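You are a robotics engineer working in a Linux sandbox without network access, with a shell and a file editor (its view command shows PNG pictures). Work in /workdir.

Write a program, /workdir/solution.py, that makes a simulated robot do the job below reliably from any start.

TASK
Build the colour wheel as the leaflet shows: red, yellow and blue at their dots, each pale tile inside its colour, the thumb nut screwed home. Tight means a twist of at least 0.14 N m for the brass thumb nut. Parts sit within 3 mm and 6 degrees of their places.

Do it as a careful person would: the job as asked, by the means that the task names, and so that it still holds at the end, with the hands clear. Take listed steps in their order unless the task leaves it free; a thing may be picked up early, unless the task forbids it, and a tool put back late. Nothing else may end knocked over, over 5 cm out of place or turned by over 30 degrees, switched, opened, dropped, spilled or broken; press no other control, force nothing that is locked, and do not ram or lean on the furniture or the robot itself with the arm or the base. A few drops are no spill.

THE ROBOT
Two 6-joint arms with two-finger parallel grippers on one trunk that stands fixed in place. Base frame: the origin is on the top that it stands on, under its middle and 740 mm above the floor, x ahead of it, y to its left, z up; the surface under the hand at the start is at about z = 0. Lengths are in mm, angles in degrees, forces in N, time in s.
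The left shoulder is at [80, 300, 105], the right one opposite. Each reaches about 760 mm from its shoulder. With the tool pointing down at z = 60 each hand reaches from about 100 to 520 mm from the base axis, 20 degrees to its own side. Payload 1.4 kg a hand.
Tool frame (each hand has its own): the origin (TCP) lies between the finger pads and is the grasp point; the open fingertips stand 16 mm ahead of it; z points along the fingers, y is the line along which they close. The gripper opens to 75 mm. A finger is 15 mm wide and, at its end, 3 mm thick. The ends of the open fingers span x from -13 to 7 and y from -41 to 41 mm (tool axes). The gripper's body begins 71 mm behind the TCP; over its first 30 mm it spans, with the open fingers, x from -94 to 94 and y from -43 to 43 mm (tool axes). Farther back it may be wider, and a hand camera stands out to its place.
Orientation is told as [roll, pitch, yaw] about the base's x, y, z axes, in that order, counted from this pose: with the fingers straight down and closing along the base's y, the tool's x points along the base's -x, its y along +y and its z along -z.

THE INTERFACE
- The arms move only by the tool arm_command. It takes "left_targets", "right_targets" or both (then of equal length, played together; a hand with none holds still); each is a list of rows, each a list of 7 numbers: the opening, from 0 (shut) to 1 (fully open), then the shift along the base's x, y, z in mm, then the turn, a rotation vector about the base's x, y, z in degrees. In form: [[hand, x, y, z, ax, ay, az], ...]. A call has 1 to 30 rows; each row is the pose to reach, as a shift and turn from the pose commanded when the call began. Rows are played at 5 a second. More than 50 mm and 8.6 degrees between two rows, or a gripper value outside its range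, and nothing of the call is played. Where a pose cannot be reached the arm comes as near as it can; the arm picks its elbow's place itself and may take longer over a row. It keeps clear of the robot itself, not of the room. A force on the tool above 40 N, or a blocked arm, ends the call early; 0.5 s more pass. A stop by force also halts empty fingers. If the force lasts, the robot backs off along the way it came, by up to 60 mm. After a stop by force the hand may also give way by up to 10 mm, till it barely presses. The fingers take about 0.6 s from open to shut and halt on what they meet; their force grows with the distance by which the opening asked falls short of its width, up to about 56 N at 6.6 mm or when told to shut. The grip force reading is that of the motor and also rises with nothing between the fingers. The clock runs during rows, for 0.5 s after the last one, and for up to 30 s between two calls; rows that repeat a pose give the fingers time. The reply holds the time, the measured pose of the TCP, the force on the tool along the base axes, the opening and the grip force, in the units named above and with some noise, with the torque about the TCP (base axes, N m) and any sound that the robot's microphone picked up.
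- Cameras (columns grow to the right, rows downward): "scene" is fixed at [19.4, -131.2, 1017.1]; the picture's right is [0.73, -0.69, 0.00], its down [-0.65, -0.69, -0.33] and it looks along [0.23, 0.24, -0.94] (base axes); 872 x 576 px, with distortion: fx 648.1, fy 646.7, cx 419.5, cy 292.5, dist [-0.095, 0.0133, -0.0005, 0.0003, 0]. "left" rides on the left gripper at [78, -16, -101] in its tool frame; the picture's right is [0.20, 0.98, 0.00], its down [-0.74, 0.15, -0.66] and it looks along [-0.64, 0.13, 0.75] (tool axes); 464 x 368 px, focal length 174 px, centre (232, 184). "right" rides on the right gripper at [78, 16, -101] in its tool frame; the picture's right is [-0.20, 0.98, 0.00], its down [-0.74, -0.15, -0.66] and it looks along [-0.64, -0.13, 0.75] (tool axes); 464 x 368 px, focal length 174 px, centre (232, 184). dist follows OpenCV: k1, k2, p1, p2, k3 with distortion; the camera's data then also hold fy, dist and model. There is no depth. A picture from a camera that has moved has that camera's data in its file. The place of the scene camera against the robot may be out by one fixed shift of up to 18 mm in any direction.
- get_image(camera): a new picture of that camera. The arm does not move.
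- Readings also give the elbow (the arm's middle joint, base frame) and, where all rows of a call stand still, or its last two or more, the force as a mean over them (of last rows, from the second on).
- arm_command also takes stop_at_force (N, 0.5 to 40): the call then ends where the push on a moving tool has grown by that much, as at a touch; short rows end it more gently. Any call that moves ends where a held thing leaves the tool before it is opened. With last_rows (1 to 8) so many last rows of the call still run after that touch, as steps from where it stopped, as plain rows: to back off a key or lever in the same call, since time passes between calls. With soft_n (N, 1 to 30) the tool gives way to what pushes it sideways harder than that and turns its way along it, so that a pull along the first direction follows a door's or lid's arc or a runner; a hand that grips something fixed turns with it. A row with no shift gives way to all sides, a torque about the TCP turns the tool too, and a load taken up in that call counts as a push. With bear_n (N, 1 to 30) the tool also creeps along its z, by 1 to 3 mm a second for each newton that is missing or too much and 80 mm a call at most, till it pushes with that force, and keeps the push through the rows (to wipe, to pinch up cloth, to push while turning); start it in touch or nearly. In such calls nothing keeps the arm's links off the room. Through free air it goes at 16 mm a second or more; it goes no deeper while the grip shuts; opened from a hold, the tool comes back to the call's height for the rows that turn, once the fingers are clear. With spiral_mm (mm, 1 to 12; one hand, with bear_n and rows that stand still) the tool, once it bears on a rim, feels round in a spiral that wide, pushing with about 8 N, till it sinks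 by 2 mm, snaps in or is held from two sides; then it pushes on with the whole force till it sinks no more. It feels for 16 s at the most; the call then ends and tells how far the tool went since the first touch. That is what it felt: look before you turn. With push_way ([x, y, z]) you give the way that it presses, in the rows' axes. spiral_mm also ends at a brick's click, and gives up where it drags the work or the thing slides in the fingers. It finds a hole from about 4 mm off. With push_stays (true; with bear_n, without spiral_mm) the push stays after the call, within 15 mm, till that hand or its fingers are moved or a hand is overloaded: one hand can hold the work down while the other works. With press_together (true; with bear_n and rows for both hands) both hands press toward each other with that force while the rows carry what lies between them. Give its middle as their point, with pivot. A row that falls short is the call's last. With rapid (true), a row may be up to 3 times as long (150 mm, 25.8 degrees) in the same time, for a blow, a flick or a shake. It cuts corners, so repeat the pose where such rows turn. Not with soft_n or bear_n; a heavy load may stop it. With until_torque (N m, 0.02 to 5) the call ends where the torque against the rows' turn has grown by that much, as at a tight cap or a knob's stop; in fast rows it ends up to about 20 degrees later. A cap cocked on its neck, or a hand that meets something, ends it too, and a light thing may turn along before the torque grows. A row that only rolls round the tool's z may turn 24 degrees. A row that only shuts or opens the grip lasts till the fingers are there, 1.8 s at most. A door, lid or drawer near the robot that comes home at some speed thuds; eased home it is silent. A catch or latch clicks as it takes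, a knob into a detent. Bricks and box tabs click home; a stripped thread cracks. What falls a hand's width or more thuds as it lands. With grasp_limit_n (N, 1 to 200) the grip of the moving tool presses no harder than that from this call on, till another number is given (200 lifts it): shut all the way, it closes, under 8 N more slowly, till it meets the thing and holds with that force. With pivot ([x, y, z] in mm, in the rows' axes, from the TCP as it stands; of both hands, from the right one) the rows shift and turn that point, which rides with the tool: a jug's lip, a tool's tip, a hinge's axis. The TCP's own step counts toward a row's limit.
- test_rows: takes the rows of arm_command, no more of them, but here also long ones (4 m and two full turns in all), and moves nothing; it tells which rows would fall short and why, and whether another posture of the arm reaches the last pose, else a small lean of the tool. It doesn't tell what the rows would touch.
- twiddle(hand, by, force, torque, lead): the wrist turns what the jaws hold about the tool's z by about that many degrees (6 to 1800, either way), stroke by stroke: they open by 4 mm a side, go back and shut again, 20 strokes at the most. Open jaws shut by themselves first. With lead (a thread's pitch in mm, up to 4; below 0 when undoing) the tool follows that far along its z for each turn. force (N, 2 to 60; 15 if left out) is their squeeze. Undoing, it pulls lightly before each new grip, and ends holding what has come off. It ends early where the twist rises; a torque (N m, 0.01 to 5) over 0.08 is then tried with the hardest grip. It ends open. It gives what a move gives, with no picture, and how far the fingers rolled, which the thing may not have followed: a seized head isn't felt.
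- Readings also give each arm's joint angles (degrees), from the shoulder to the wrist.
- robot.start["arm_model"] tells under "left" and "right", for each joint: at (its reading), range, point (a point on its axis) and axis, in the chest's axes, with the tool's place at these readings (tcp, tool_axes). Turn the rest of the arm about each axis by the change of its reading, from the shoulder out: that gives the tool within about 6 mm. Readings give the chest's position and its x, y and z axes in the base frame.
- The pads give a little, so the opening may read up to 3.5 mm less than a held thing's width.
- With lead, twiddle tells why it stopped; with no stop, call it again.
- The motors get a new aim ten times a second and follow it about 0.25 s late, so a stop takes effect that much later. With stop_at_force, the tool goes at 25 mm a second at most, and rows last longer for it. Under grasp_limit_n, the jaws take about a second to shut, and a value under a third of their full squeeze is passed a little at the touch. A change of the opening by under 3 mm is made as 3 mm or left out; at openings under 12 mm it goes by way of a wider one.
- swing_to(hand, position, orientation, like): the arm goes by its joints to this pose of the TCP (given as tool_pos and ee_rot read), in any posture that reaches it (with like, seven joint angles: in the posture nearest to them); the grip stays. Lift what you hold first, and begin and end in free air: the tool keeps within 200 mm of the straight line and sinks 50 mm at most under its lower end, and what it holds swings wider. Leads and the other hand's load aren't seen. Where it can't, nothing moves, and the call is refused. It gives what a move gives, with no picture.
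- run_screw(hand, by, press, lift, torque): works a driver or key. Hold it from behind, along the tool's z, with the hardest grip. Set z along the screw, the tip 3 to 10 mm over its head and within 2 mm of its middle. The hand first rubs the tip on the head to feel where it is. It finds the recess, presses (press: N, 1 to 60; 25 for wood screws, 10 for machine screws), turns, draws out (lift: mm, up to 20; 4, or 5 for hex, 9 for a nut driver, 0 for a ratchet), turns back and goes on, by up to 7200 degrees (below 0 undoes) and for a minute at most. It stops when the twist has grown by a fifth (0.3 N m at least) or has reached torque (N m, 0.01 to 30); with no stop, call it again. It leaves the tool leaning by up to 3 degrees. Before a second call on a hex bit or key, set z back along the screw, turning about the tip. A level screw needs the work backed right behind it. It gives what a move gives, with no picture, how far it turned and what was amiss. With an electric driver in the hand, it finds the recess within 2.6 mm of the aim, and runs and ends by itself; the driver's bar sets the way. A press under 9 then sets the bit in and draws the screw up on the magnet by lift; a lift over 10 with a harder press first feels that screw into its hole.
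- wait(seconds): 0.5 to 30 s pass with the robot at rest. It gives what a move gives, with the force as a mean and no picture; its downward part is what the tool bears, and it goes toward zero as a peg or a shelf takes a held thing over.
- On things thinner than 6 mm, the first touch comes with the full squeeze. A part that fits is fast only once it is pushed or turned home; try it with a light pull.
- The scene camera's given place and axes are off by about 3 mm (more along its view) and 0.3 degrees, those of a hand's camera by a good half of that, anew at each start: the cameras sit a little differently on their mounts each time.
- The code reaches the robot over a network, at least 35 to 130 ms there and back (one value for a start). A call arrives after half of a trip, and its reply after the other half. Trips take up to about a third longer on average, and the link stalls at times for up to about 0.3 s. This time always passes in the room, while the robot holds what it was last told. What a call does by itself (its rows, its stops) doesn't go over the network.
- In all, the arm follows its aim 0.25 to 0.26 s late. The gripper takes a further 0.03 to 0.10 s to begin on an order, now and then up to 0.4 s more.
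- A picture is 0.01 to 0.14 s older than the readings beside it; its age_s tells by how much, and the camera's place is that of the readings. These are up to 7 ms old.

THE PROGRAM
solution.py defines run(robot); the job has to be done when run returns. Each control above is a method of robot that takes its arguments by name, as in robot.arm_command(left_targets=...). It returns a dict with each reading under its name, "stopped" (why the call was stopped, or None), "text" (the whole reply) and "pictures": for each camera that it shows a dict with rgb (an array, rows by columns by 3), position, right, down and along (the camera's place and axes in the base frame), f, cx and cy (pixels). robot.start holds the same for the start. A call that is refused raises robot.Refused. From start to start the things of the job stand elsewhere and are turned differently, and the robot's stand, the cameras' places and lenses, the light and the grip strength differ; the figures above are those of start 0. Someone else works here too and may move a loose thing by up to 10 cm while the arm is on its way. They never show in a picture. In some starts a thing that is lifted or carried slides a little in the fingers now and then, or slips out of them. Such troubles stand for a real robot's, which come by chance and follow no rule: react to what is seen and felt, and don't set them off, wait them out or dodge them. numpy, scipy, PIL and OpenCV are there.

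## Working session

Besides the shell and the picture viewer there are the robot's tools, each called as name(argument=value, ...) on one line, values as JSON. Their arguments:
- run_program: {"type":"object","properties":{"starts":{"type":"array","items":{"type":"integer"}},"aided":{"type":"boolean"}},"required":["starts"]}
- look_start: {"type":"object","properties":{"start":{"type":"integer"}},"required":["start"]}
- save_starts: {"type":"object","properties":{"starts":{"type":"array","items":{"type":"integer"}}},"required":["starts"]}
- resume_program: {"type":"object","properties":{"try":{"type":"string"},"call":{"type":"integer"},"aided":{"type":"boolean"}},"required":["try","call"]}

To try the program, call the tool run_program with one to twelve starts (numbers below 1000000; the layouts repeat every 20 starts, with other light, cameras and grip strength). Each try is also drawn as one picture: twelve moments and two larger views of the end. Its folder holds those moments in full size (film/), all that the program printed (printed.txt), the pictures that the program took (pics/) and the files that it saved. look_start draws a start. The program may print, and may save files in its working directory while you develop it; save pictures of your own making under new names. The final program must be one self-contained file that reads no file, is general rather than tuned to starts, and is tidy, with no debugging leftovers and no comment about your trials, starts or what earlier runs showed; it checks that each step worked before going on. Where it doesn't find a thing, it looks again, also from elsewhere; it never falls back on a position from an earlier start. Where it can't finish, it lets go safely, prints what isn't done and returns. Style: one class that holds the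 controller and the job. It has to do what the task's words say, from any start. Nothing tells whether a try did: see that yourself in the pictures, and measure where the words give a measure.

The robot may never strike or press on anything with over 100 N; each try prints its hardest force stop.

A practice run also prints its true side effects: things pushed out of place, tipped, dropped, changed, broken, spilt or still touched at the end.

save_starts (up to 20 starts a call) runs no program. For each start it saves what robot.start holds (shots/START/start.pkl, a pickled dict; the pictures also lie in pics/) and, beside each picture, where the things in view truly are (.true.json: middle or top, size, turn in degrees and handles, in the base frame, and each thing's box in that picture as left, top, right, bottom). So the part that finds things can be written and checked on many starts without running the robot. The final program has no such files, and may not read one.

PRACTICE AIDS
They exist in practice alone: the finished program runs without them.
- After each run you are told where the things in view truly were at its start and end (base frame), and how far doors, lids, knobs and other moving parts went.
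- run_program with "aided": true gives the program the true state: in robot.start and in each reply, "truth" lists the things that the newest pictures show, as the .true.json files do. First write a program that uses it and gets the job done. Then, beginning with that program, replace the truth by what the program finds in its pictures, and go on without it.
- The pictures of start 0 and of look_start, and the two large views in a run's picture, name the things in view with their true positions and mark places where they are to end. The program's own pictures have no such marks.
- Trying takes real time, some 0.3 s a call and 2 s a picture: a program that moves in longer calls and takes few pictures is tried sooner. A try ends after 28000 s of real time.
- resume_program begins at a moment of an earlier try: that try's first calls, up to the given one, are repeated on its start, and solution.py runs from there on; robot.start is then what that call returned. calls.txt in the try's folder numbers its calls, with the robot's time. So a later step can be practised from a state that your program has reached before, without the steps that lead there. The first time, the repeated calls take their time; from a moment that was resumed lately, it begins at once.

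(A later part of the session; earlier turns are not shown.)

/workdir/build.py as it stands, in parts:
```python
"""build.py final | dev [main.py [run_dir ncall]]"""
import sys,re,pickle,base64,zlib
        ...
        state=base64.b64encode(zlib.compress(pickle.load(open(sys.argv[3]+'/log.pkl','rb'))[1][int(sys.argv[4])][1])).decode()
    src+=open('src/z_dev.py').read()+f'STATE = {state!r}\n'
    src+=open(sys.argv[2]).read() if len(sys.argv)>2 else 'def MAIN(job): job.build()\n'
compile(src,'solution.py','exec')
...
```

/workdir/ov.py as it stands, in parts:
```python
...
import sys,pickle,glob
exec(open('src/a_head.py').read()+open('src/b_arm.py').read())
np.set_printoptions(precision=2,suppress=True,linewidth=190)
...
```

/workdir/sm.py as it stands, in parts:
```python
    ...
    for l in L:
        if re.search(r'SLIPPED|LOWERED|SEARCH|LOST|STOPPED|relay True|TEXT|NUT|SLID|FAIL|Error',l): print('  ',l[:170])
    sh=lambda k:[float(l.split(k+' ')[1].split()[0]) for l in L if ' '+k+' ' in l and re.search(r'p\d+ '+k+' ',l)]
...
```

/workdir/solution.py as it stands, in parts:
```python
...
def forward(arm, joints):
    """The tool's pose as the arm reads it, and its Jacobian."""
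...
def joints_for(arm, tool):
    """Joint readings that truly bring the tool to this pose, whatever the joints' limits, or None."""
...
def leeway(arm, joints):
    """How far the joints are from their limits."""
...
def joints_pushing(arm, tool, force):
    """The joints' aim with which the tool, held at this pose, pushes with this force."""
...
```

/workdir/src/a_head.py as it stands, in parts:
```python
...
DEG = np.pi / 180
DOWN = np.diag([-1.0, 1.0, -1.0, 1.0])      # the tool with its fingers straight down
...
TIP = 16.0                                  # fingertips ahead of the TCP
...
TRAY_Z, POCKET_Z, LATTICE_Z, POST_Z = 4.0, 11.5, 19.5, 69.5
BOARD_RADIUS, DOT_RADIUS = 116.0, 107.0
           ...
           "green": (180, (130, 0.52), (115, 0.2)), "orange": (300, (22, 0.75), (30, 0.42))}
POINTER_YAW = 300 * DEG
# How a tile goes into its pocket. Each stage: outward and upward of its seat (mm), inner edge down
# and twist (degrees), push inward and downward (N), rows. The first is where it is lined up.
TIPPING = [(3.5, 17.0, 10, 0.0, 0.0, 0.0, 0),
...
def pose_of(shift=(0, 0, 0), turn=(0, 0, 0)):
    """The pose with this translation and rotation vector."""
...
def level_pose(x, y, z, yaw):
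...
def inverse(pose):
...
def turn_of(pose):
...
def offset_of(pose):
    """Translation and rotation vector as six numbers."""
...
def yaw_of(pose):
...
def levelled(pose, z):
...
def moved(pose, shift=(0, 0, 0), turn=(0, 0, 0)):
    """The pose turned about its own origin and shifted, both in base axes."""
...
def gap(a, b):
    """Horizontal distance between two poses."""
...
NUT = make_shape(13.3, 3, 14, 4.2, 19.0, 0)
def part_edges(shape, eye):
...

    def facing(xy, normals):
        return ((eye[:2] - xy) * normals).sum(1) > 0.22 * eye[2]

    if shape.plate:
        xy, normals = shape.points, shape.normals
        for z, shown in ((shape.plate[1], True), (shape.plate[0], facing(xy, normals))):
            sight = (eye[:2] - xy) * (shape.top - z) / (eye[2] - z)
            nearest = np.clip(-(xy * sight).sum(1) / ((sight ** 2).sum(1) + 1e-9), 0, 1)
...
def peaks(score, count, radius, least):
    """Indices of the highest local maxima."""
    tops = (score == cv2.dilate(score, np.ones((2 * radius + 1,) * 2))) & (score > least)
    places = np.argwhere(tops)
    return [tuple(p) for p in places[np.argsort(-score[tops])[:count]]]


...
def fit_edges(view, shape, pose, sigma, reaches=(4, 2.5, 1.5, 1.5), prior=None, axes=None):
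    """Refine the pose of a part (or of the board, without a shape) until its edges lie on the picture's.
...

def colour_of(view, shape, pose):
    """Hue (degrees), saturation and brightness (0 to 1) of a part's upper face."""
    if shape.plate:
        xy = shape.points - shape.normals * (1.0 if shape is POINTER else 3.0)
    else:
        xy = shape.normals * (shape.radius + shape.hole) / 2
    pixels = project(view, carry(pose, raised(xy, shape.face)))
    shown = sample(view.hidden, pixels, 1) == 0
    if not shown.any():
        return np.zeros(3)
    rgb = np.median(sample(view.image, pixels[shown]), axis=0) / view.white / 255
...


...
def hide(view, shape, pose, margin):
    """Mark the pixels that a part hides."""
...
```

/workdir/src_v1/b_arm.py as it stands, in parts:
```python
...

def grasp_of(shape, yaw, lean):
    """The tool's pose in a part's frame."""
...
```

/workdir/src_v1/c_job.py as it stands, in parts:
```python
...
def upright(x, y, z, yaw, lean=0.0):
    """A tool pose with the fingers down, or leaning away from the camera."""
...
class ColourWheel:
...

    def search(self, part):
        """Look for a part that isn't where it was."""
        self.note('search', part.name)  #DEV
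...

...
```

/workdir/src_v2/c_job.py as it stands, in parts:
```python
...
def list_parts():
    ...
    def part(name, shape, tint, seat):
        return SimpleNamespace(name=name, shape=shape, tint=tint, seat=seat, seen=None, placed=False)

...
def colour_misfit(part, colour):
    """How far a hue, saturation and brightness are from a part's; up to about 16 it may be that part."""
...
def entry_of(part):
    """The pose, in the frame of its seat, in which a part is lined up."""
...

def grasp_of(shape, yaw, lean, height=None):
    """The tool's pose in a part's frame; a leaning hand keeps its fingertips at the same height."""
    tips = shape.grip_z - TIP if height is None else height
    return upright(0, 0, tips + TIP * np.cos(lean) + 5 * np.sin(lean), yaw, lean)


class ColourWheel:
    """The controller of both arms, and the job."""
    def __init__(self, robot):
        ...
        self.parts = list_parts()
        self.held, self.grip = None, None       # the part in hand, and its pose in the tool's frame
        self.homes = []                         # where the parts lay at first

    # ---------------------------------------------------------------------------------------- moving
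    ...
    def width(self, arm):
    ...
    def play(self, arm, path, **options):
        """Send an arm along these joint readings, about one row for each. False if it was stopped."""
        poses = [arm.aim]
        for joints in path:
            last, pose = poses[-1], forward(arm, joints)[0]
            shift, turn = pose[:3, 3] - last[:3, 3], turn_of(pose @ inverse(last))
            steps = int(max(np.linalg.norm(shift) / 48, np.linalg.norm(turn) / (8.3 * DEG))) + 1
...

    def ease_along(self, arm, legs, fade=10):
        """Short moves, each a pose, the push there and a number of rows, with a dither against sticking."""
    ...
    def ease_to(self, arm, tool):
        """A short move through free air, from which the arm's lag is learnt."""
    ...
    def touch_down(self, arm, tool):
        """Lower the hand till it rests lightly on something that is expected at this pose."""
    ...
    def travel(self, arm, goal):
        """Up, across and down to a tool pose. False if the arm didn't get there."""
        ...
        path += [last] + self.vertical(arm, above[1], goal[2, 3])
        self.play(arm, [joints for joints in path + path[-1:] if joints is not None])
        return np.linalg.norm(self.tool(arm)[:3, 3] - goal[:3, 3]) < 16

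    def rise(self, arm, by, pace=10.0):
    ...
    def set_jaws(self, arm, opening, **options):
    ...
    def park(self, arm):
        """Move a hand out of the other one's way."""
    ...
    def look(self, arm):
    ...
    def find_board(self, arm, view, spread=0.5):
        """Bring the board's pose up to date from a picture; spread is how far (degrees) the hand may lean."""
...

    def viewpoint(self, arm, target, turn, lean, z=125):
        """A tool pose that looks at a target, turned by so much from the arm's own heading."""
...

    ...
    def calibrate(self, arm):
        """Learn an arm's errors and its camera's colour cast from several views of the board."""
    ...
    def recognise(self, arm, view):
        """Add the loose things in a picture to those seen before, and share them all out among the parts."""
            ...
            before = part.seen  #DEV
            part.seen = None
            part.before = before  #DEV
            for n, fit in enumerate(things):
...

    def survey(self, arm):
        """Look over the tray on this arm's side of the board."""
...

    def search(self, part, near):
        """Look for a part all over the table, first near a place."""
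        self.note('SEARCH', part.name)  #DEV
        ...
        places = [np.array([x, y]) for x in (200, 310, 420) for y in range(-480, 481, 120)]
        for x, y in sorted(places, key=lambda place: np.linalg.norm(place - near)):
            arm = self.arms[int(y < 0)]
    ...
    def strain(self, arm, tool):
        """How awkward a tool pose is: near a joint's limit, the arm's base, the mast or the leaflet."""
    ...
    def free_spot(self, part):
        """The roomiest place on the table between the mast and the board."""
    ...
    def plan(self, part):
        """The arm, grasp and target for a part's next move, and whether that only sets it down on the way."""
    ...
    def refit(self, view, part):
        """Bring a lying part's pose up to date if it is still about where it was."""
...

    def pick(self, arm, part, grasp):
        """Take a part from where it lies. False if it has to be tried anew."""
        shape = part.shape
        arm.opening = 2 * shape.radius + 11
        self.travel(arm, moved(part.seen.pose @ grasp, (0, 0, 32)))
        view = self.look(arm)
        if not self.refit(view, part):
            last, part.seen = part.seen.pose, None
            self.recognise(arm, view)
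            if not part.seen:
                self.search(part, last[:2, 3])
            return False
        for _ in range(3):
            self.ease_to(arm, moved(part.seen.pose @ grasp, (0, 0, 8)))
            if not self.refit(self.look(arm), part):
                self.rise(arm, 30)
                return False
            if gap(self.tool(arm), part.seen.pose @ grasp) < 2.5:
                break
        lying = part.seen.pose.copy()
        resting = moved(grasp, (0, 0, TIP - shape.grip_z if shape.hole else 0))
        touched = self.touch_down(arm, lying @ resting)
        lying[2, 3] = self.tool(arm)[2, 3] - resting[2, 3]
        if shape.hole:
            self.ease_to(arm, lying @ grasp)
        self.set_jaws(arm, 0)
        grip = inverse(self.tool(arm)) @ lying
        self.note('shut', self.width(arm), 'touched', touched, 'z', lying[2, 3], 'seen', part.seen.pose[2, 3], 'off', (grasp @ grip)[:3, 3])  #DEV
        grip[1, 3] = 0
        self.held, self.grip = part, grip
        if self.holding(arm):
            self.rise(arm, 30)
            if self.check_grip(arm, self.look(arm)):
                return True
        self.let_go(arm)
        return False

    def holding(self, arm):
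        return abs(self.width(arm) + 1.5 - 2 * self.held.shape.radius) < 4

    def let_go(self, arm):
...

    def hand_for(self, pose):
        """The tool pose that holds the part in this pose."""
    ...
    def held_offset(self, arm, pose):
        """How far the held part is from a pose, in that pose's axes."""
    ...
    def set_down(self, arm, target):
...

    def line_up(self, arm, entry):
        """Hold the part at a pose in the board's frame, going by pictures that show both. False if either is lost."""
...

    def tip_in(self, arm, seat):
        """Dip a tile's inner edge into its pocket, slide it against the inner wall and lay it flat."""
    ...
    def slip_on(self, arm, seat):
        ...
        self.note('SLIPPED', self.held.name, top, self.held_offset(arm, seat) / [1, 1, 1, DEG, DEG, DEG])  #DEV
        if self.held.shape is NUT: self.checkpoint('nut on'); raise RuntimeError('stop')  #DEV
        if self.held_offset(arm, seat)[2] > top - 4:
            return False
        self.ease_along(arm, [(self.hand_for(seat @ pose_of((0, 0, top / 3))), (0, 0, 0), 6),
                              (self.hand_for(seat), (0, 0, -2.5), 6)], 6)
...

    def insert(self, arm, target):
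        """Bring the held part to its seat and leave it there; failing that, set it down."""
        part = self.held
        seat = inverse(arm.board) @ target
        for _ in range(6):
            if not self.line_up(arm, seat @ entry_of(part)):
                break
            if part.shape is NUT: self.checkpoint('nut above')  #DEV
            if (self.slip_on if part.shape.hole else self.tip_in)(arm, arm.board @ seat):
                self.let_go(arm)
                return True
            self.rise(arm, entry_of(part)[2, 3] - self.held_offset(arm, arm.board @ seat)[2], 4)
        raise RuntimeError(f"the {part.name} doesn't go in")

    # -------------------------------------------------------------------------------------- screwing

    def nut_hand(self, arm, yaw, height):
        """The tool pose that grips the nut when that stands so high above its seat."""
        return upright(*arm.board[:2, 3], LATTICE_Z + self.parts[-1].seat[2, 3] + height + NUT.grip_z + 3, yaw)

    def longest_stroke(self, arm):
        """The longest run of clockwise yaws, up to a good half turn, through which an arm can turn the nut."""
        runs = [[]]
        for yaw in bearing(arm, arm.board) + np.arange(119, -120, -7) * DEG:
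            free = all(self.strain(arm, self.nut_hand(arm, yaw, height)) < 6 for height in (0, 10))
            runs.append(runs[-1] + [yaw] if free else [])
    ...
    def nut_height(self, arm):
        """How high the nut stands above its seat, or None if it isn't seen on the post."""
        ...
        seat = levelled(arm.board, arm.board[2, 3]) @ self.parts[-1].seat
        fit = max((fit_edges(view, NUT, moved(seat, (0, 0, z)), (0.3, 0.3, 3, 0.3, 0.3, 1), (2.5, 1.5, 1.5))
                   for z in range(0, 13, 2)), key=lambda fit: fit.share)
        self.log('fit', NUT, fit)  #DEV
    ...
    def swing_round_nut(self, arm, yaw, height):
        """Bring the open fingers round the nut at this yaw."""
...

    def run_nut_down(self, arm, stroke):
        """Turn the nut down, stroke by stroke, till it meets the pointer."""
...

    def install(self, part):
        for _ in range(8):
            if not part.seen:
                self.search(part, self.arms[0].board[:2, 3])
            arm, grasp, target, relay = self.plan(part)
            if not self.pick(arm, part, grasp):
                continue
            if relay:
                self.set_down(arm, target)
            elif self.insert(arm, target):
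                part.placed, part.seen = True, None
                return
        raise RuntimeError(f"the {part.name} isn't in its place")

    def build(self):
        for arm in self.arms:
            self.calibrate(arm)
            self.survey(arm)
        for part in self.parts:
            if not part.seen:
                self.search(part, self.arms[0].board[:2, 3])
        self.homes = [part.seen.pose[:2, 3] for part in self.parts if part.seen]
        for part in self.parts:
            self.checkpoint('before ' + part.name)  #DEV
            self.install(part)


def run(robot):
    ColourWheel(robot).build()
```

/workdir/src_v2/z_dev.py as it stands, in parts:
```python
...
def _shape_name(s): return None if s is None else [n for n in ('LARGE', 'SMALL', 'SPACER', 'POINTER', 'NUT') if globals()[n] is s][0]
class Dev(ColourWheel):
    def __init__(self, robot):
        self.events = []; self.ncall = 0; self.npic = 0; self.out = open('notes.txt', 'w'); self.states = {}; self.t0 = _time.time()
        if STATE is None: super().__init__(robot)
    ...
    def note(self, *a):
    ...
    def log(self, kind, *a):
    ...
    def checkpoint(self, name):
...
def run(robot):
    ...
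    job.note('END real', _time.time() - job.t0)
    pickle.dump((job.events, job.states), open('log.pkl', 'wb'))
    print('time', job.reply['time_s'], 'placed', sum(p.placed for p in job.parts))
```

```bash
cd /workdir && python3 - <<'EOF'
s=open('src/a_head.py').read()
s=s.replace('''    def facing(xy, normals):
        return ((eye[:2] - xy) * normals).sum(1) > 0.22 * eye[2]

    if shape.plate:
        xy, normals = shape.points, shape.normals
        for z, shown in ((shape.plate[1], True), (shape.plate[0], facing(xy, normals))):
''','''    def facing(xy, normals, slant=0.22):
        return ((eye[:2] - xy) * normals).sum(1) > slant * eye[2]

    if shape.plate:
        xy, normals = shape.points, shape.normals
        wall = facing(xy, normals, 0)       # of a wall seen at a grazing angle only the foot shows clearly
        for z, shown in ((shape.plate[1], ~wall | facing(xy, normals)), (shape.plate[0], wall)):
''')
open('src/a_head.py','w').write(s)

s=open('src/c_job.py').read()
def swap(first,nxt,new):
    global s
    a=s.index(first); b=s.index(nxt,a) if nxt else len(s)
    s=s[:a]+new+s[b:]
def rep(a,b):
    global s
    assert s.count(a)==1,(s.count(a),a)
    s=s.replace(a,b)
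rep('seat=seat, seen=None, placed=False)','seat=seat, seen=None, near=np.array([330, 0]),\n                               placed=False)')
rep('''def grasp_of(shape, yaw, lean, height=None):''','def grasp_of(shape, yaw, lean):')
rep('''    tips = shape.grip_z - TIP if height is None else height
    return upright(0, 0, tips + TIP * np.cos(lean) + 5 * np.sin(lean), yaw, lean)''','''    return upright(0, 0, shape.grip_z + TIP * (np.cos(lean) - 1) + 5 * np.sin(lean), yaw, lean)''')
rep('''        self.held, self.grip = None, None       # the part in hand, and its pose in the tool's frame
        self.homes = []                         # where the parts lay at first
''','''        self.held = None                        # the part in hand
        self.taken, self.grip = None, None      # its pose in the tool's frame when it was taken, and now
        self.homes = []                         # where the parts lay at first
        self.tight = False
''')
rep('''        for joints in path:
            last, pose = poses[-1], forward(arm, joints)[0]
''','''        for pose in (forward(arm, joints)[0] for joints in path if joints is not None):
            last = poses[-1]
''')
rep("self.play(arm, [joints for joints in path + path[-1:] if joints is not None])\n        return np","self.play(arm, path + path[-1:])\n        return np")
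rep("        self.play(arm, [joints for joints in path + path[-1:] if joints is not None])\n","        self.play(arm, path + path[-1:])\n")
rep('''    def viewpoint(self''','''    def seek_board(self, arm):
        """Look for the board from several sides."""
        self.note('SEEK BOARD')  #DEV
        for turn, lean in ((0, 0), (50, 0), (-50, 0), (0, 15), (0, -15)):
            self.travel(arm, self.viewpoint(arm, arm.board, turn * DEG, lean * DEG, 145))
            if self.find_board(arm, self.look(arm), 1.0):
                return
        raise RuntimeError("the board can't be found")

    def viewpoint(self''')
rep('''    def search(self, part, near):
        """Look for a part all over the table, first near a place."""''','''    def search(self, part):
        """Look for a part all over the table, first near where it was last."""''')
rep("        part.seen = None\n        places =","        places =")
rep("np.linalg.norm(place - near)","np.linalg.norm(place - part.near)")

swap("    def pick(self","    def hand_for(",'''    def pick(self, arm, part, grasp):
        """Take a part from where it lies. False if it has to be tried anew."""
        shape = part.shape
        arm.opening, part.near = 2 * shape.radius + 11, part.seen.pose[:2, 3]
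        self.travel(arm, moved(part.seen.pose @ grasp, (0, 0, 32)))
        view = self.look(arm)
        if not self.refit(view, part):
            self.note('MOVED', part.name)  #DEV
            part.seen = None
            self.recognise(arm, view)
            return False
        for _ in range(3):
            self.ease_to(arm, moved(part.seen.pose @ grasp, (0, 0, 8)))
            if not self.refit(self.look(arm), part):
                self.note('MOVED low', part.name)  #DEV
                self.rise(arm, 30)
                return False
            if gap(self.tool(arm), part.seen.pose @ grasp) < 2.5:
                break
        lying = part.seen.pose.copy()
        resting = moved(grasp, (0, 0, TIP - shape.grip_z if shape.hole else 0))
        touched = self.touch_down(arm, lying @ resting)
        lying[2, 3] = self.tool(arm)[2, 3] - resting[2, 3]
        if shape.hole:
            self.ease_to(arm, lying @ grasp)
        self.set_jaws(arm, 0, grasp_limit_n=200)
        self.held, self.taken = part, inverse(self.tool(arm)) @ lying
        self.note('shut', self.width(arm), 'touched', touched, 'z', lying[2, 3], 'seen', part.seen.pose[2, 3], 'off', (grasp @ self.taken)[:3, 3])  #DEV
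        self.taken[1, 3] = 0
        self.grip = self.taken
        if self.holding(arm):
            self.rise(arm, 30)
            if self.check_grip(arm, self.look(arm)):
                return True
        self.let_go(arm)
        return False

    def holding(self, arm):
        return abs(self.width(arm) + 1.5 - 2 * self.held.shape.radius) < 4

    def let_go(self, arm):
        """Open the jaws a little and draw them up."""
        part, pose = self.held, self.tool(arm) @ self.grip
        part.near, part.seen.pose = pose[:2, 3], levelled(pose, min(TRAY_Z, pose[2, 3]))
        if not self.holding(arm):
            self.note('LOST', part.name, self.width(arm), pose[:3, 3])  #DEV
            part.seen = None
        self.held = None
        self.set_jaws(arm, 2 * part.shape.radius + 11)
        self.rise(arm, 30)

    def check_grip(self, arm, view):
        """Measure how the held part sits in the fingers, and hide it in the view. False if it's gone."""
        shape, tool = self.held.shape, self.tool(arm)
        if not self.holding(arm):
            return False
        fit = max((fit_edges(view, shape, tool @ pose_of((shift, 0, 0)) @ self.grip, (3, 0.5, 0.3, 0.4, 0.4, 6),
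                             prior=tool @ self.taken, axes=tool) for shift in (0, -2.5, 2.5)), key=share_of)
        loose = max((fit_edges(view, shape, tool @ pose_of((0, 0, dz)) @ self.grip, (2, 0.5, 5, 1, 8, 6), (6, 4, 2.5, 1.5, 1.5), tool @ self.taken, tool) for dz in (0, 5)), key=share_of)  #DEV
        self.log('fit', shape, fit)  #DEV
        self.note('grip', fit.share, fit.count, 'change', offset_of(inverse(tool @ self.taken) @ fit.pose) / [1, 1, 1, DEG, DEG, DEG], 'at', (inverse(tool) @ fit.pose)[:3, 3], 'loose', loose.share, (inverse(tool) @ loose.pose)[:3, 3], turn_of(inverse(tool) @ loose.pose @ inverse(self.taken)) / DEG, 'true', self.truth(self.held, fit.pose))  #DEV
        self.grip = inverse(tool) @ fit.pose
        hide(view, shape, fit.pose, 3)
        return True

''')

swap("    def line_up(self","    def tip_in(",'''    def put_back(self, arm):
        """Set the held part down where it was taken or, if the board is there, on the table."""
        part = self.held
        if self.holding(arm):
            self.note('PUT BACK', part.name)  #DEV
            target = levelled(part.seen.pose, part.seen.pose[2, 3])
            if gap(target, arm.board) < BOARD_RADIUS + 25:
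                spot = self.free_spot(part)
                target = min((level_pose(*spot, 0, yaw * DEG) for yaw in range(0, 360, 15)),
                             key=lambda pose: self.strain(arm, self.hand_for(pose)))
            self.set_down(arm, target)
        else:
            self.let_go(arm)

    def line_up(self, arm, entry):
        """Hold the part at a pose in the board's frame, going by pictures that show both. False if that fails."""
        for _ in range(8):
            goal = self.hand_for(arm.board @ entry)
            far = gap(goal, self.tool(arm)) > 15
            if leeway(arm, joints_for(arm, goal)) < 2 * DEG:
                return False
            if far:
                self.travel(arm, moved(goal, (0, 0, 8)))
            else:
                self.ease_to(arm, goal)
            view = self.look(arm)
            if not self.check_grip(arm, view):
                return False
            if not self.find_board(arm, view):
                self.seek_board(arm)
                continue
            miss = self.held_offset(arm, arm.board @ entry)
            self.note('lineup', miss / [1, 1, 1, DEG, DEG, DEG])  #DEV
            if not far and np.hypot(*miss[:2]) < 1.8:
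                break
        return gap(self.tool(arm) @ self.grip, arm.board @ entry) < 4

''')
swap("        if self.held.shape is NUT: self.checkpoint('nut on')","        self.ease_along(arm, [(self.hand_for(seat @ pose_of((0, 0, top / 3)))",'''        sunk = top - self.held_offset(arm, seat)[2]
        if self.held.shape is NUT or sunk < 4:
            return self.held.shape is NUT and sunk > 3.2
''')
swap("    def insert(self","    # -------------------------------------------------------------------------------------- screwing",'''    def insert(self, arm, target):
        """Bring the held part to its seat and leave it there; failing that, put it back."""
        part = self.held
        seat = inverse(arm.board) @ target
        for _ in range(3):
            if not self.line_up(arm, seat @ entry_of(part)):
                break
            if (self.slip_on if part.shape.hole else self.tip_in)(arm, arm.board @ seat) and self.holding(arm):
                self.let_go(arm)
                part.placed, part.seen = True, None
                view = self.look(arm)
                if self.find_board(arm, view): self.seated(view, arm.board, part)  #DEV
                return
            self.rise(arm, entry_of(part)[2, 3] - self.held_offset(arm, arm.board @ seat)[2], 4)
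        self.put_back(arm)

    def seated(self, view, board, part):
        seat = board @ part.seat
        tight = fit_edges(view, part.shape, seat, (1, 1, 0.3, 0.3, 0.3, 1.5), (2.5, 1.5, 1.5))
        loose = fit_edges(view, part.shape, seat, (3, 3, 4, 5, 5, 5))
        colour = colour_of(view, part.shape, tight.pose)
        self.log('fit', part.shape, tight)  #DEV
        self.note('seated', part.name, tight.share, tight.count, offset_of(inverse(seat) @ tight.pose) / [1, 1, 1, DEG, DEG, DEG], 'loose', loose.share, offset_of(inverse(seat) @ loose.pose) / [1, 1, 1, DEG, DEG, DEG], colour_misfit(part, colour))  #DEV

''')
rep('''        fit = max((fit_edges(view, NUT, moved(seat, (0, 0, z)), (0.3, 0.3, 3, 0.3, 0.3, 1), (2.5, 1.5, 1.5))
                   for z in range(0, 13, 2)), key=lambda fit: fit.share)''','''        fit = max((fit_edges(view, NUT, moved(seat, (0, 0, z)), (0.3, 0.3, 3, 0.3, 0.3, 1), (2.5, 1.5, 1.5))
                   for z in range(0, 13, 2)), key=share_of)''')
swap("    def run_nut_down(self","    def install(",'''    def turn_nut(self, arm, yaws, height, push):
        """Turn the gripped nut through these yaws while bearing down on it. Gives the twist that is read."""
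        path = [joints_pushing(arm, self.nut_hand(arm, yaw, height), np.array([0, 0, -push])) for yaw in yaws]
        self.play(arm, path + path[-1:] * 2)
        self.note('nut turned', yaw_of(self.tool(arm) @ DOWN) / DEG, self.width(arm), self.reply[arm.side + '_force'], self.reply[arm.side + '_ft_torque'], (inverse(self.nut_hand(arm, yaws[-1], height)) @ self.tool(arm))[:3, 3])  #DEV
        return self.reply[arm.side + "_ft_torque"][2]

    def tighten(self, arm, stroke, height, twists):
        """One stroke in small steps, pressing the board down so that it stays put. True if the nut got tight.

        The twists read so far are nearly all the wrist's own friction, so only what exceeds their median counts.
        """
        self.set_jaws(arm, 0, grasp_limit_n=45)
        self.turn_nut(arm, stroke[:1], height, 5)
        tight = False
        for yaw in np.arange(stroke[0], stroke[-1], -3.5 * DEG):
            twists.append(self.turn_nut(arm, [yaw], height, 10))
            beyond = np.array(twists[-8:]) - np.median(twists)
            tight = beyond[-1] > TIGHT + 0.12 or (beyond > TIGHT + 0.04).sum() > 2
            if tight or self.reply["stopped"] or self.width(arm) < 2 * NUT.radius - 4:
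                break
        hand = self.tool(arm)
        self.play(arm, [joints_pushing(arm, hand, np.array([0, 0, -push])) for push in (8, 6, 4, 2, 0, 0)])
        self.note('NUT tight', tight, beyond, np.median(twists))  #DEV
        return tight

    def screw_home(self):
        """Run the nut down in long, light strokes, and tighten it when it is near the pointer."""
        arm, stroke = max(((arm, self.longest_stroke(arm)) for arm in self.arms), key=lambda pair: len(pair[1]))
        self.note('NUT stroke', arm.side, len(stroke))  #DEV
        if len(stroke) < 5:
            raise RuntimeError("the thumb nut is out of reach")
        drop = PITCH * (stroke[0] - stroke[-1]) / (2 * np.pi)
        height, expected, twists, tight = 8.0, 10.0, [], False
        while expected > -8:
            self.swing_round_nut(arm, stroke[0], height)
            seen = self.nut_height(arm)
            if seen is None:
                raise RuntimeError("the thumb nut isn't on the post")
            height, expected = seen, expected - drop
            if min(height, expected) > drop + 0.7:
                self.set_jaws(arm, 0, grasp_limit_n=15)
                twists.append(self.turn_nut(arm, stroke, height, 1.5))
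            else:
                self.checkpoint('tighten')  #DEV
                tight = self.tighten(arm, stroke, height, twists)
            self.set_jaws(arm, 2 * NUT.radius + 12)
            if tight:
                break
        self.rise(arm, 25)
        seen = self.nut_height(arm)
        self.tight = tight and seen is not None and seen < 1.8

    # --------------------------------------------------------------------------------------- the job

''')
swap("    def install(",None,'''    def install(self, part):
        for _ in range(10):
            if not part.seen:
                self.search(part)
            arm, grasp, target, relay = self.plan(part)
            if self.pick(arm, part, grasp):
                (self.set_down if relay else self.insert)(arm, target)
            if part.placed:
                return
        raise RuntimeError(f"the {part.name} doesn't go into its place")

    def build(self):
        for arm in self.arms:
            self.calibrate(arm)
            self.survey(arm)
        for part in self.parts:
            if not part.seen:
                self.search(part)
        self.homes = [part.seen.pose[:2, 3] for part in self.parts if part.seen]
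        self.assemble()

    def assemble(self):
        for part in self.parts:
            if part.placed: continue  #DEV
            self.checkpoint('before ' + part.name)  #DEV
            self.install(part)
        self.checkpoint('nut on')  #DEV
        self.screw_home()
        arm = [arm for arm in self.arms if not arm.parked][0]
        for turn in (40, -40):
            self.travel(arm, self.viewpoint(arm, arm.board, turn * DEG, 0, 125))
            view = self.look(arm)
            if self.find_board(arm, view):
                for part in self.parts:
                    self.seated(view, arm.board, part)

    def finish(self):
        """Put down what is still in hand, clear the hands away and tell what is left undone."""
        for arm in self.arms:
            if not arm.parked:
                if self.held:
                    self.put_back(arm)
                self.park(arm)
        undone = [f"the {part.name} isn't in its place" for part in self.parts if not part.placed]
        undone += [] if self.tight else ["the thumb nut isn't tight"]
        print("Not done: " + "; ".join(undone) if undone else "The colour wheel is built and its nut is tight.")

    def work(self):
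        try:
            self.build()
        except (RuntimeError, self.robot.Refused) as trouble:
            print("Stopped:", trouble)
            self.note('FAIL', trouble)  #DEV
        self.finish()


def run(robot):
    ColourWheel(robot).work()
''')
open('src/c_job.py','w').write(s)

s=open('src/a_head.py').read()
rep("POINTER_YAW = 300 * DEG\n","POINTER_YAW = 300 * DEG\nPITCH, TIGHT = 1.25, 0.14                   # the nut's thread, and its least twist in N m\n")
rep("def colour_of(","def share_of(fit):\n    return fit.share\n\n\ndef colour_of(")
open('src/a_head.py','w').write(s)

s=open('src/z_dev.py').read()
rep("class Dev(ColourWheel):\n    def __init__(self, robot):\n",'''class Proxy:
    def __init__(self, robot): self._r = robot; self.truth = robot.start.get('truth'); self.history = []
    def __getattr__(self, name): return getattr(self._r, name)
    def get_image(self, **k):
        r = self._r.get_image(**k); self.truth = r.get('truth'); self.history.append(self.truth); return r
class Dev(ColourWheel):
    def truth(self, part, pose):
        T = self.robot.truth or []
        T = T.get('things', []) if isinstance(T, dict) else T
        key = part.name.replace('pale', 'small pale')
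        for t in T:
            if key in t['name']: return 'dz %.1f tilt %s' % (t['foot_top_z'][1] - pose[2, 3] - part.shape.top, t['tilt'])
    def __init__(self, robot):
        robot = Proxy(robot)
''')
rep("pickle.dump((job.events, job.states), open('log.pkl', 'wb'))","pickle.dump((job.events, job.states, job.robot.history), open('log.pkl', 'wb'))")
open('src/z_dev.py','w').write(s)
s=open('build.py').read()
rep("job.build()","job.work()")
open('build.py','w').write(s)
s=open('sm.py').read()
rep("NUT|SLID|FAIL|Error","NUT tight|SLID|FAIL|Error|MOVED|PUT BACK|SEEK")
open('sm.py','w').write(s)
EOF
python3 build.py dev && python3 -m pyflakes solution.py 2>/dev/null | head
```

```text
1393 lines
```

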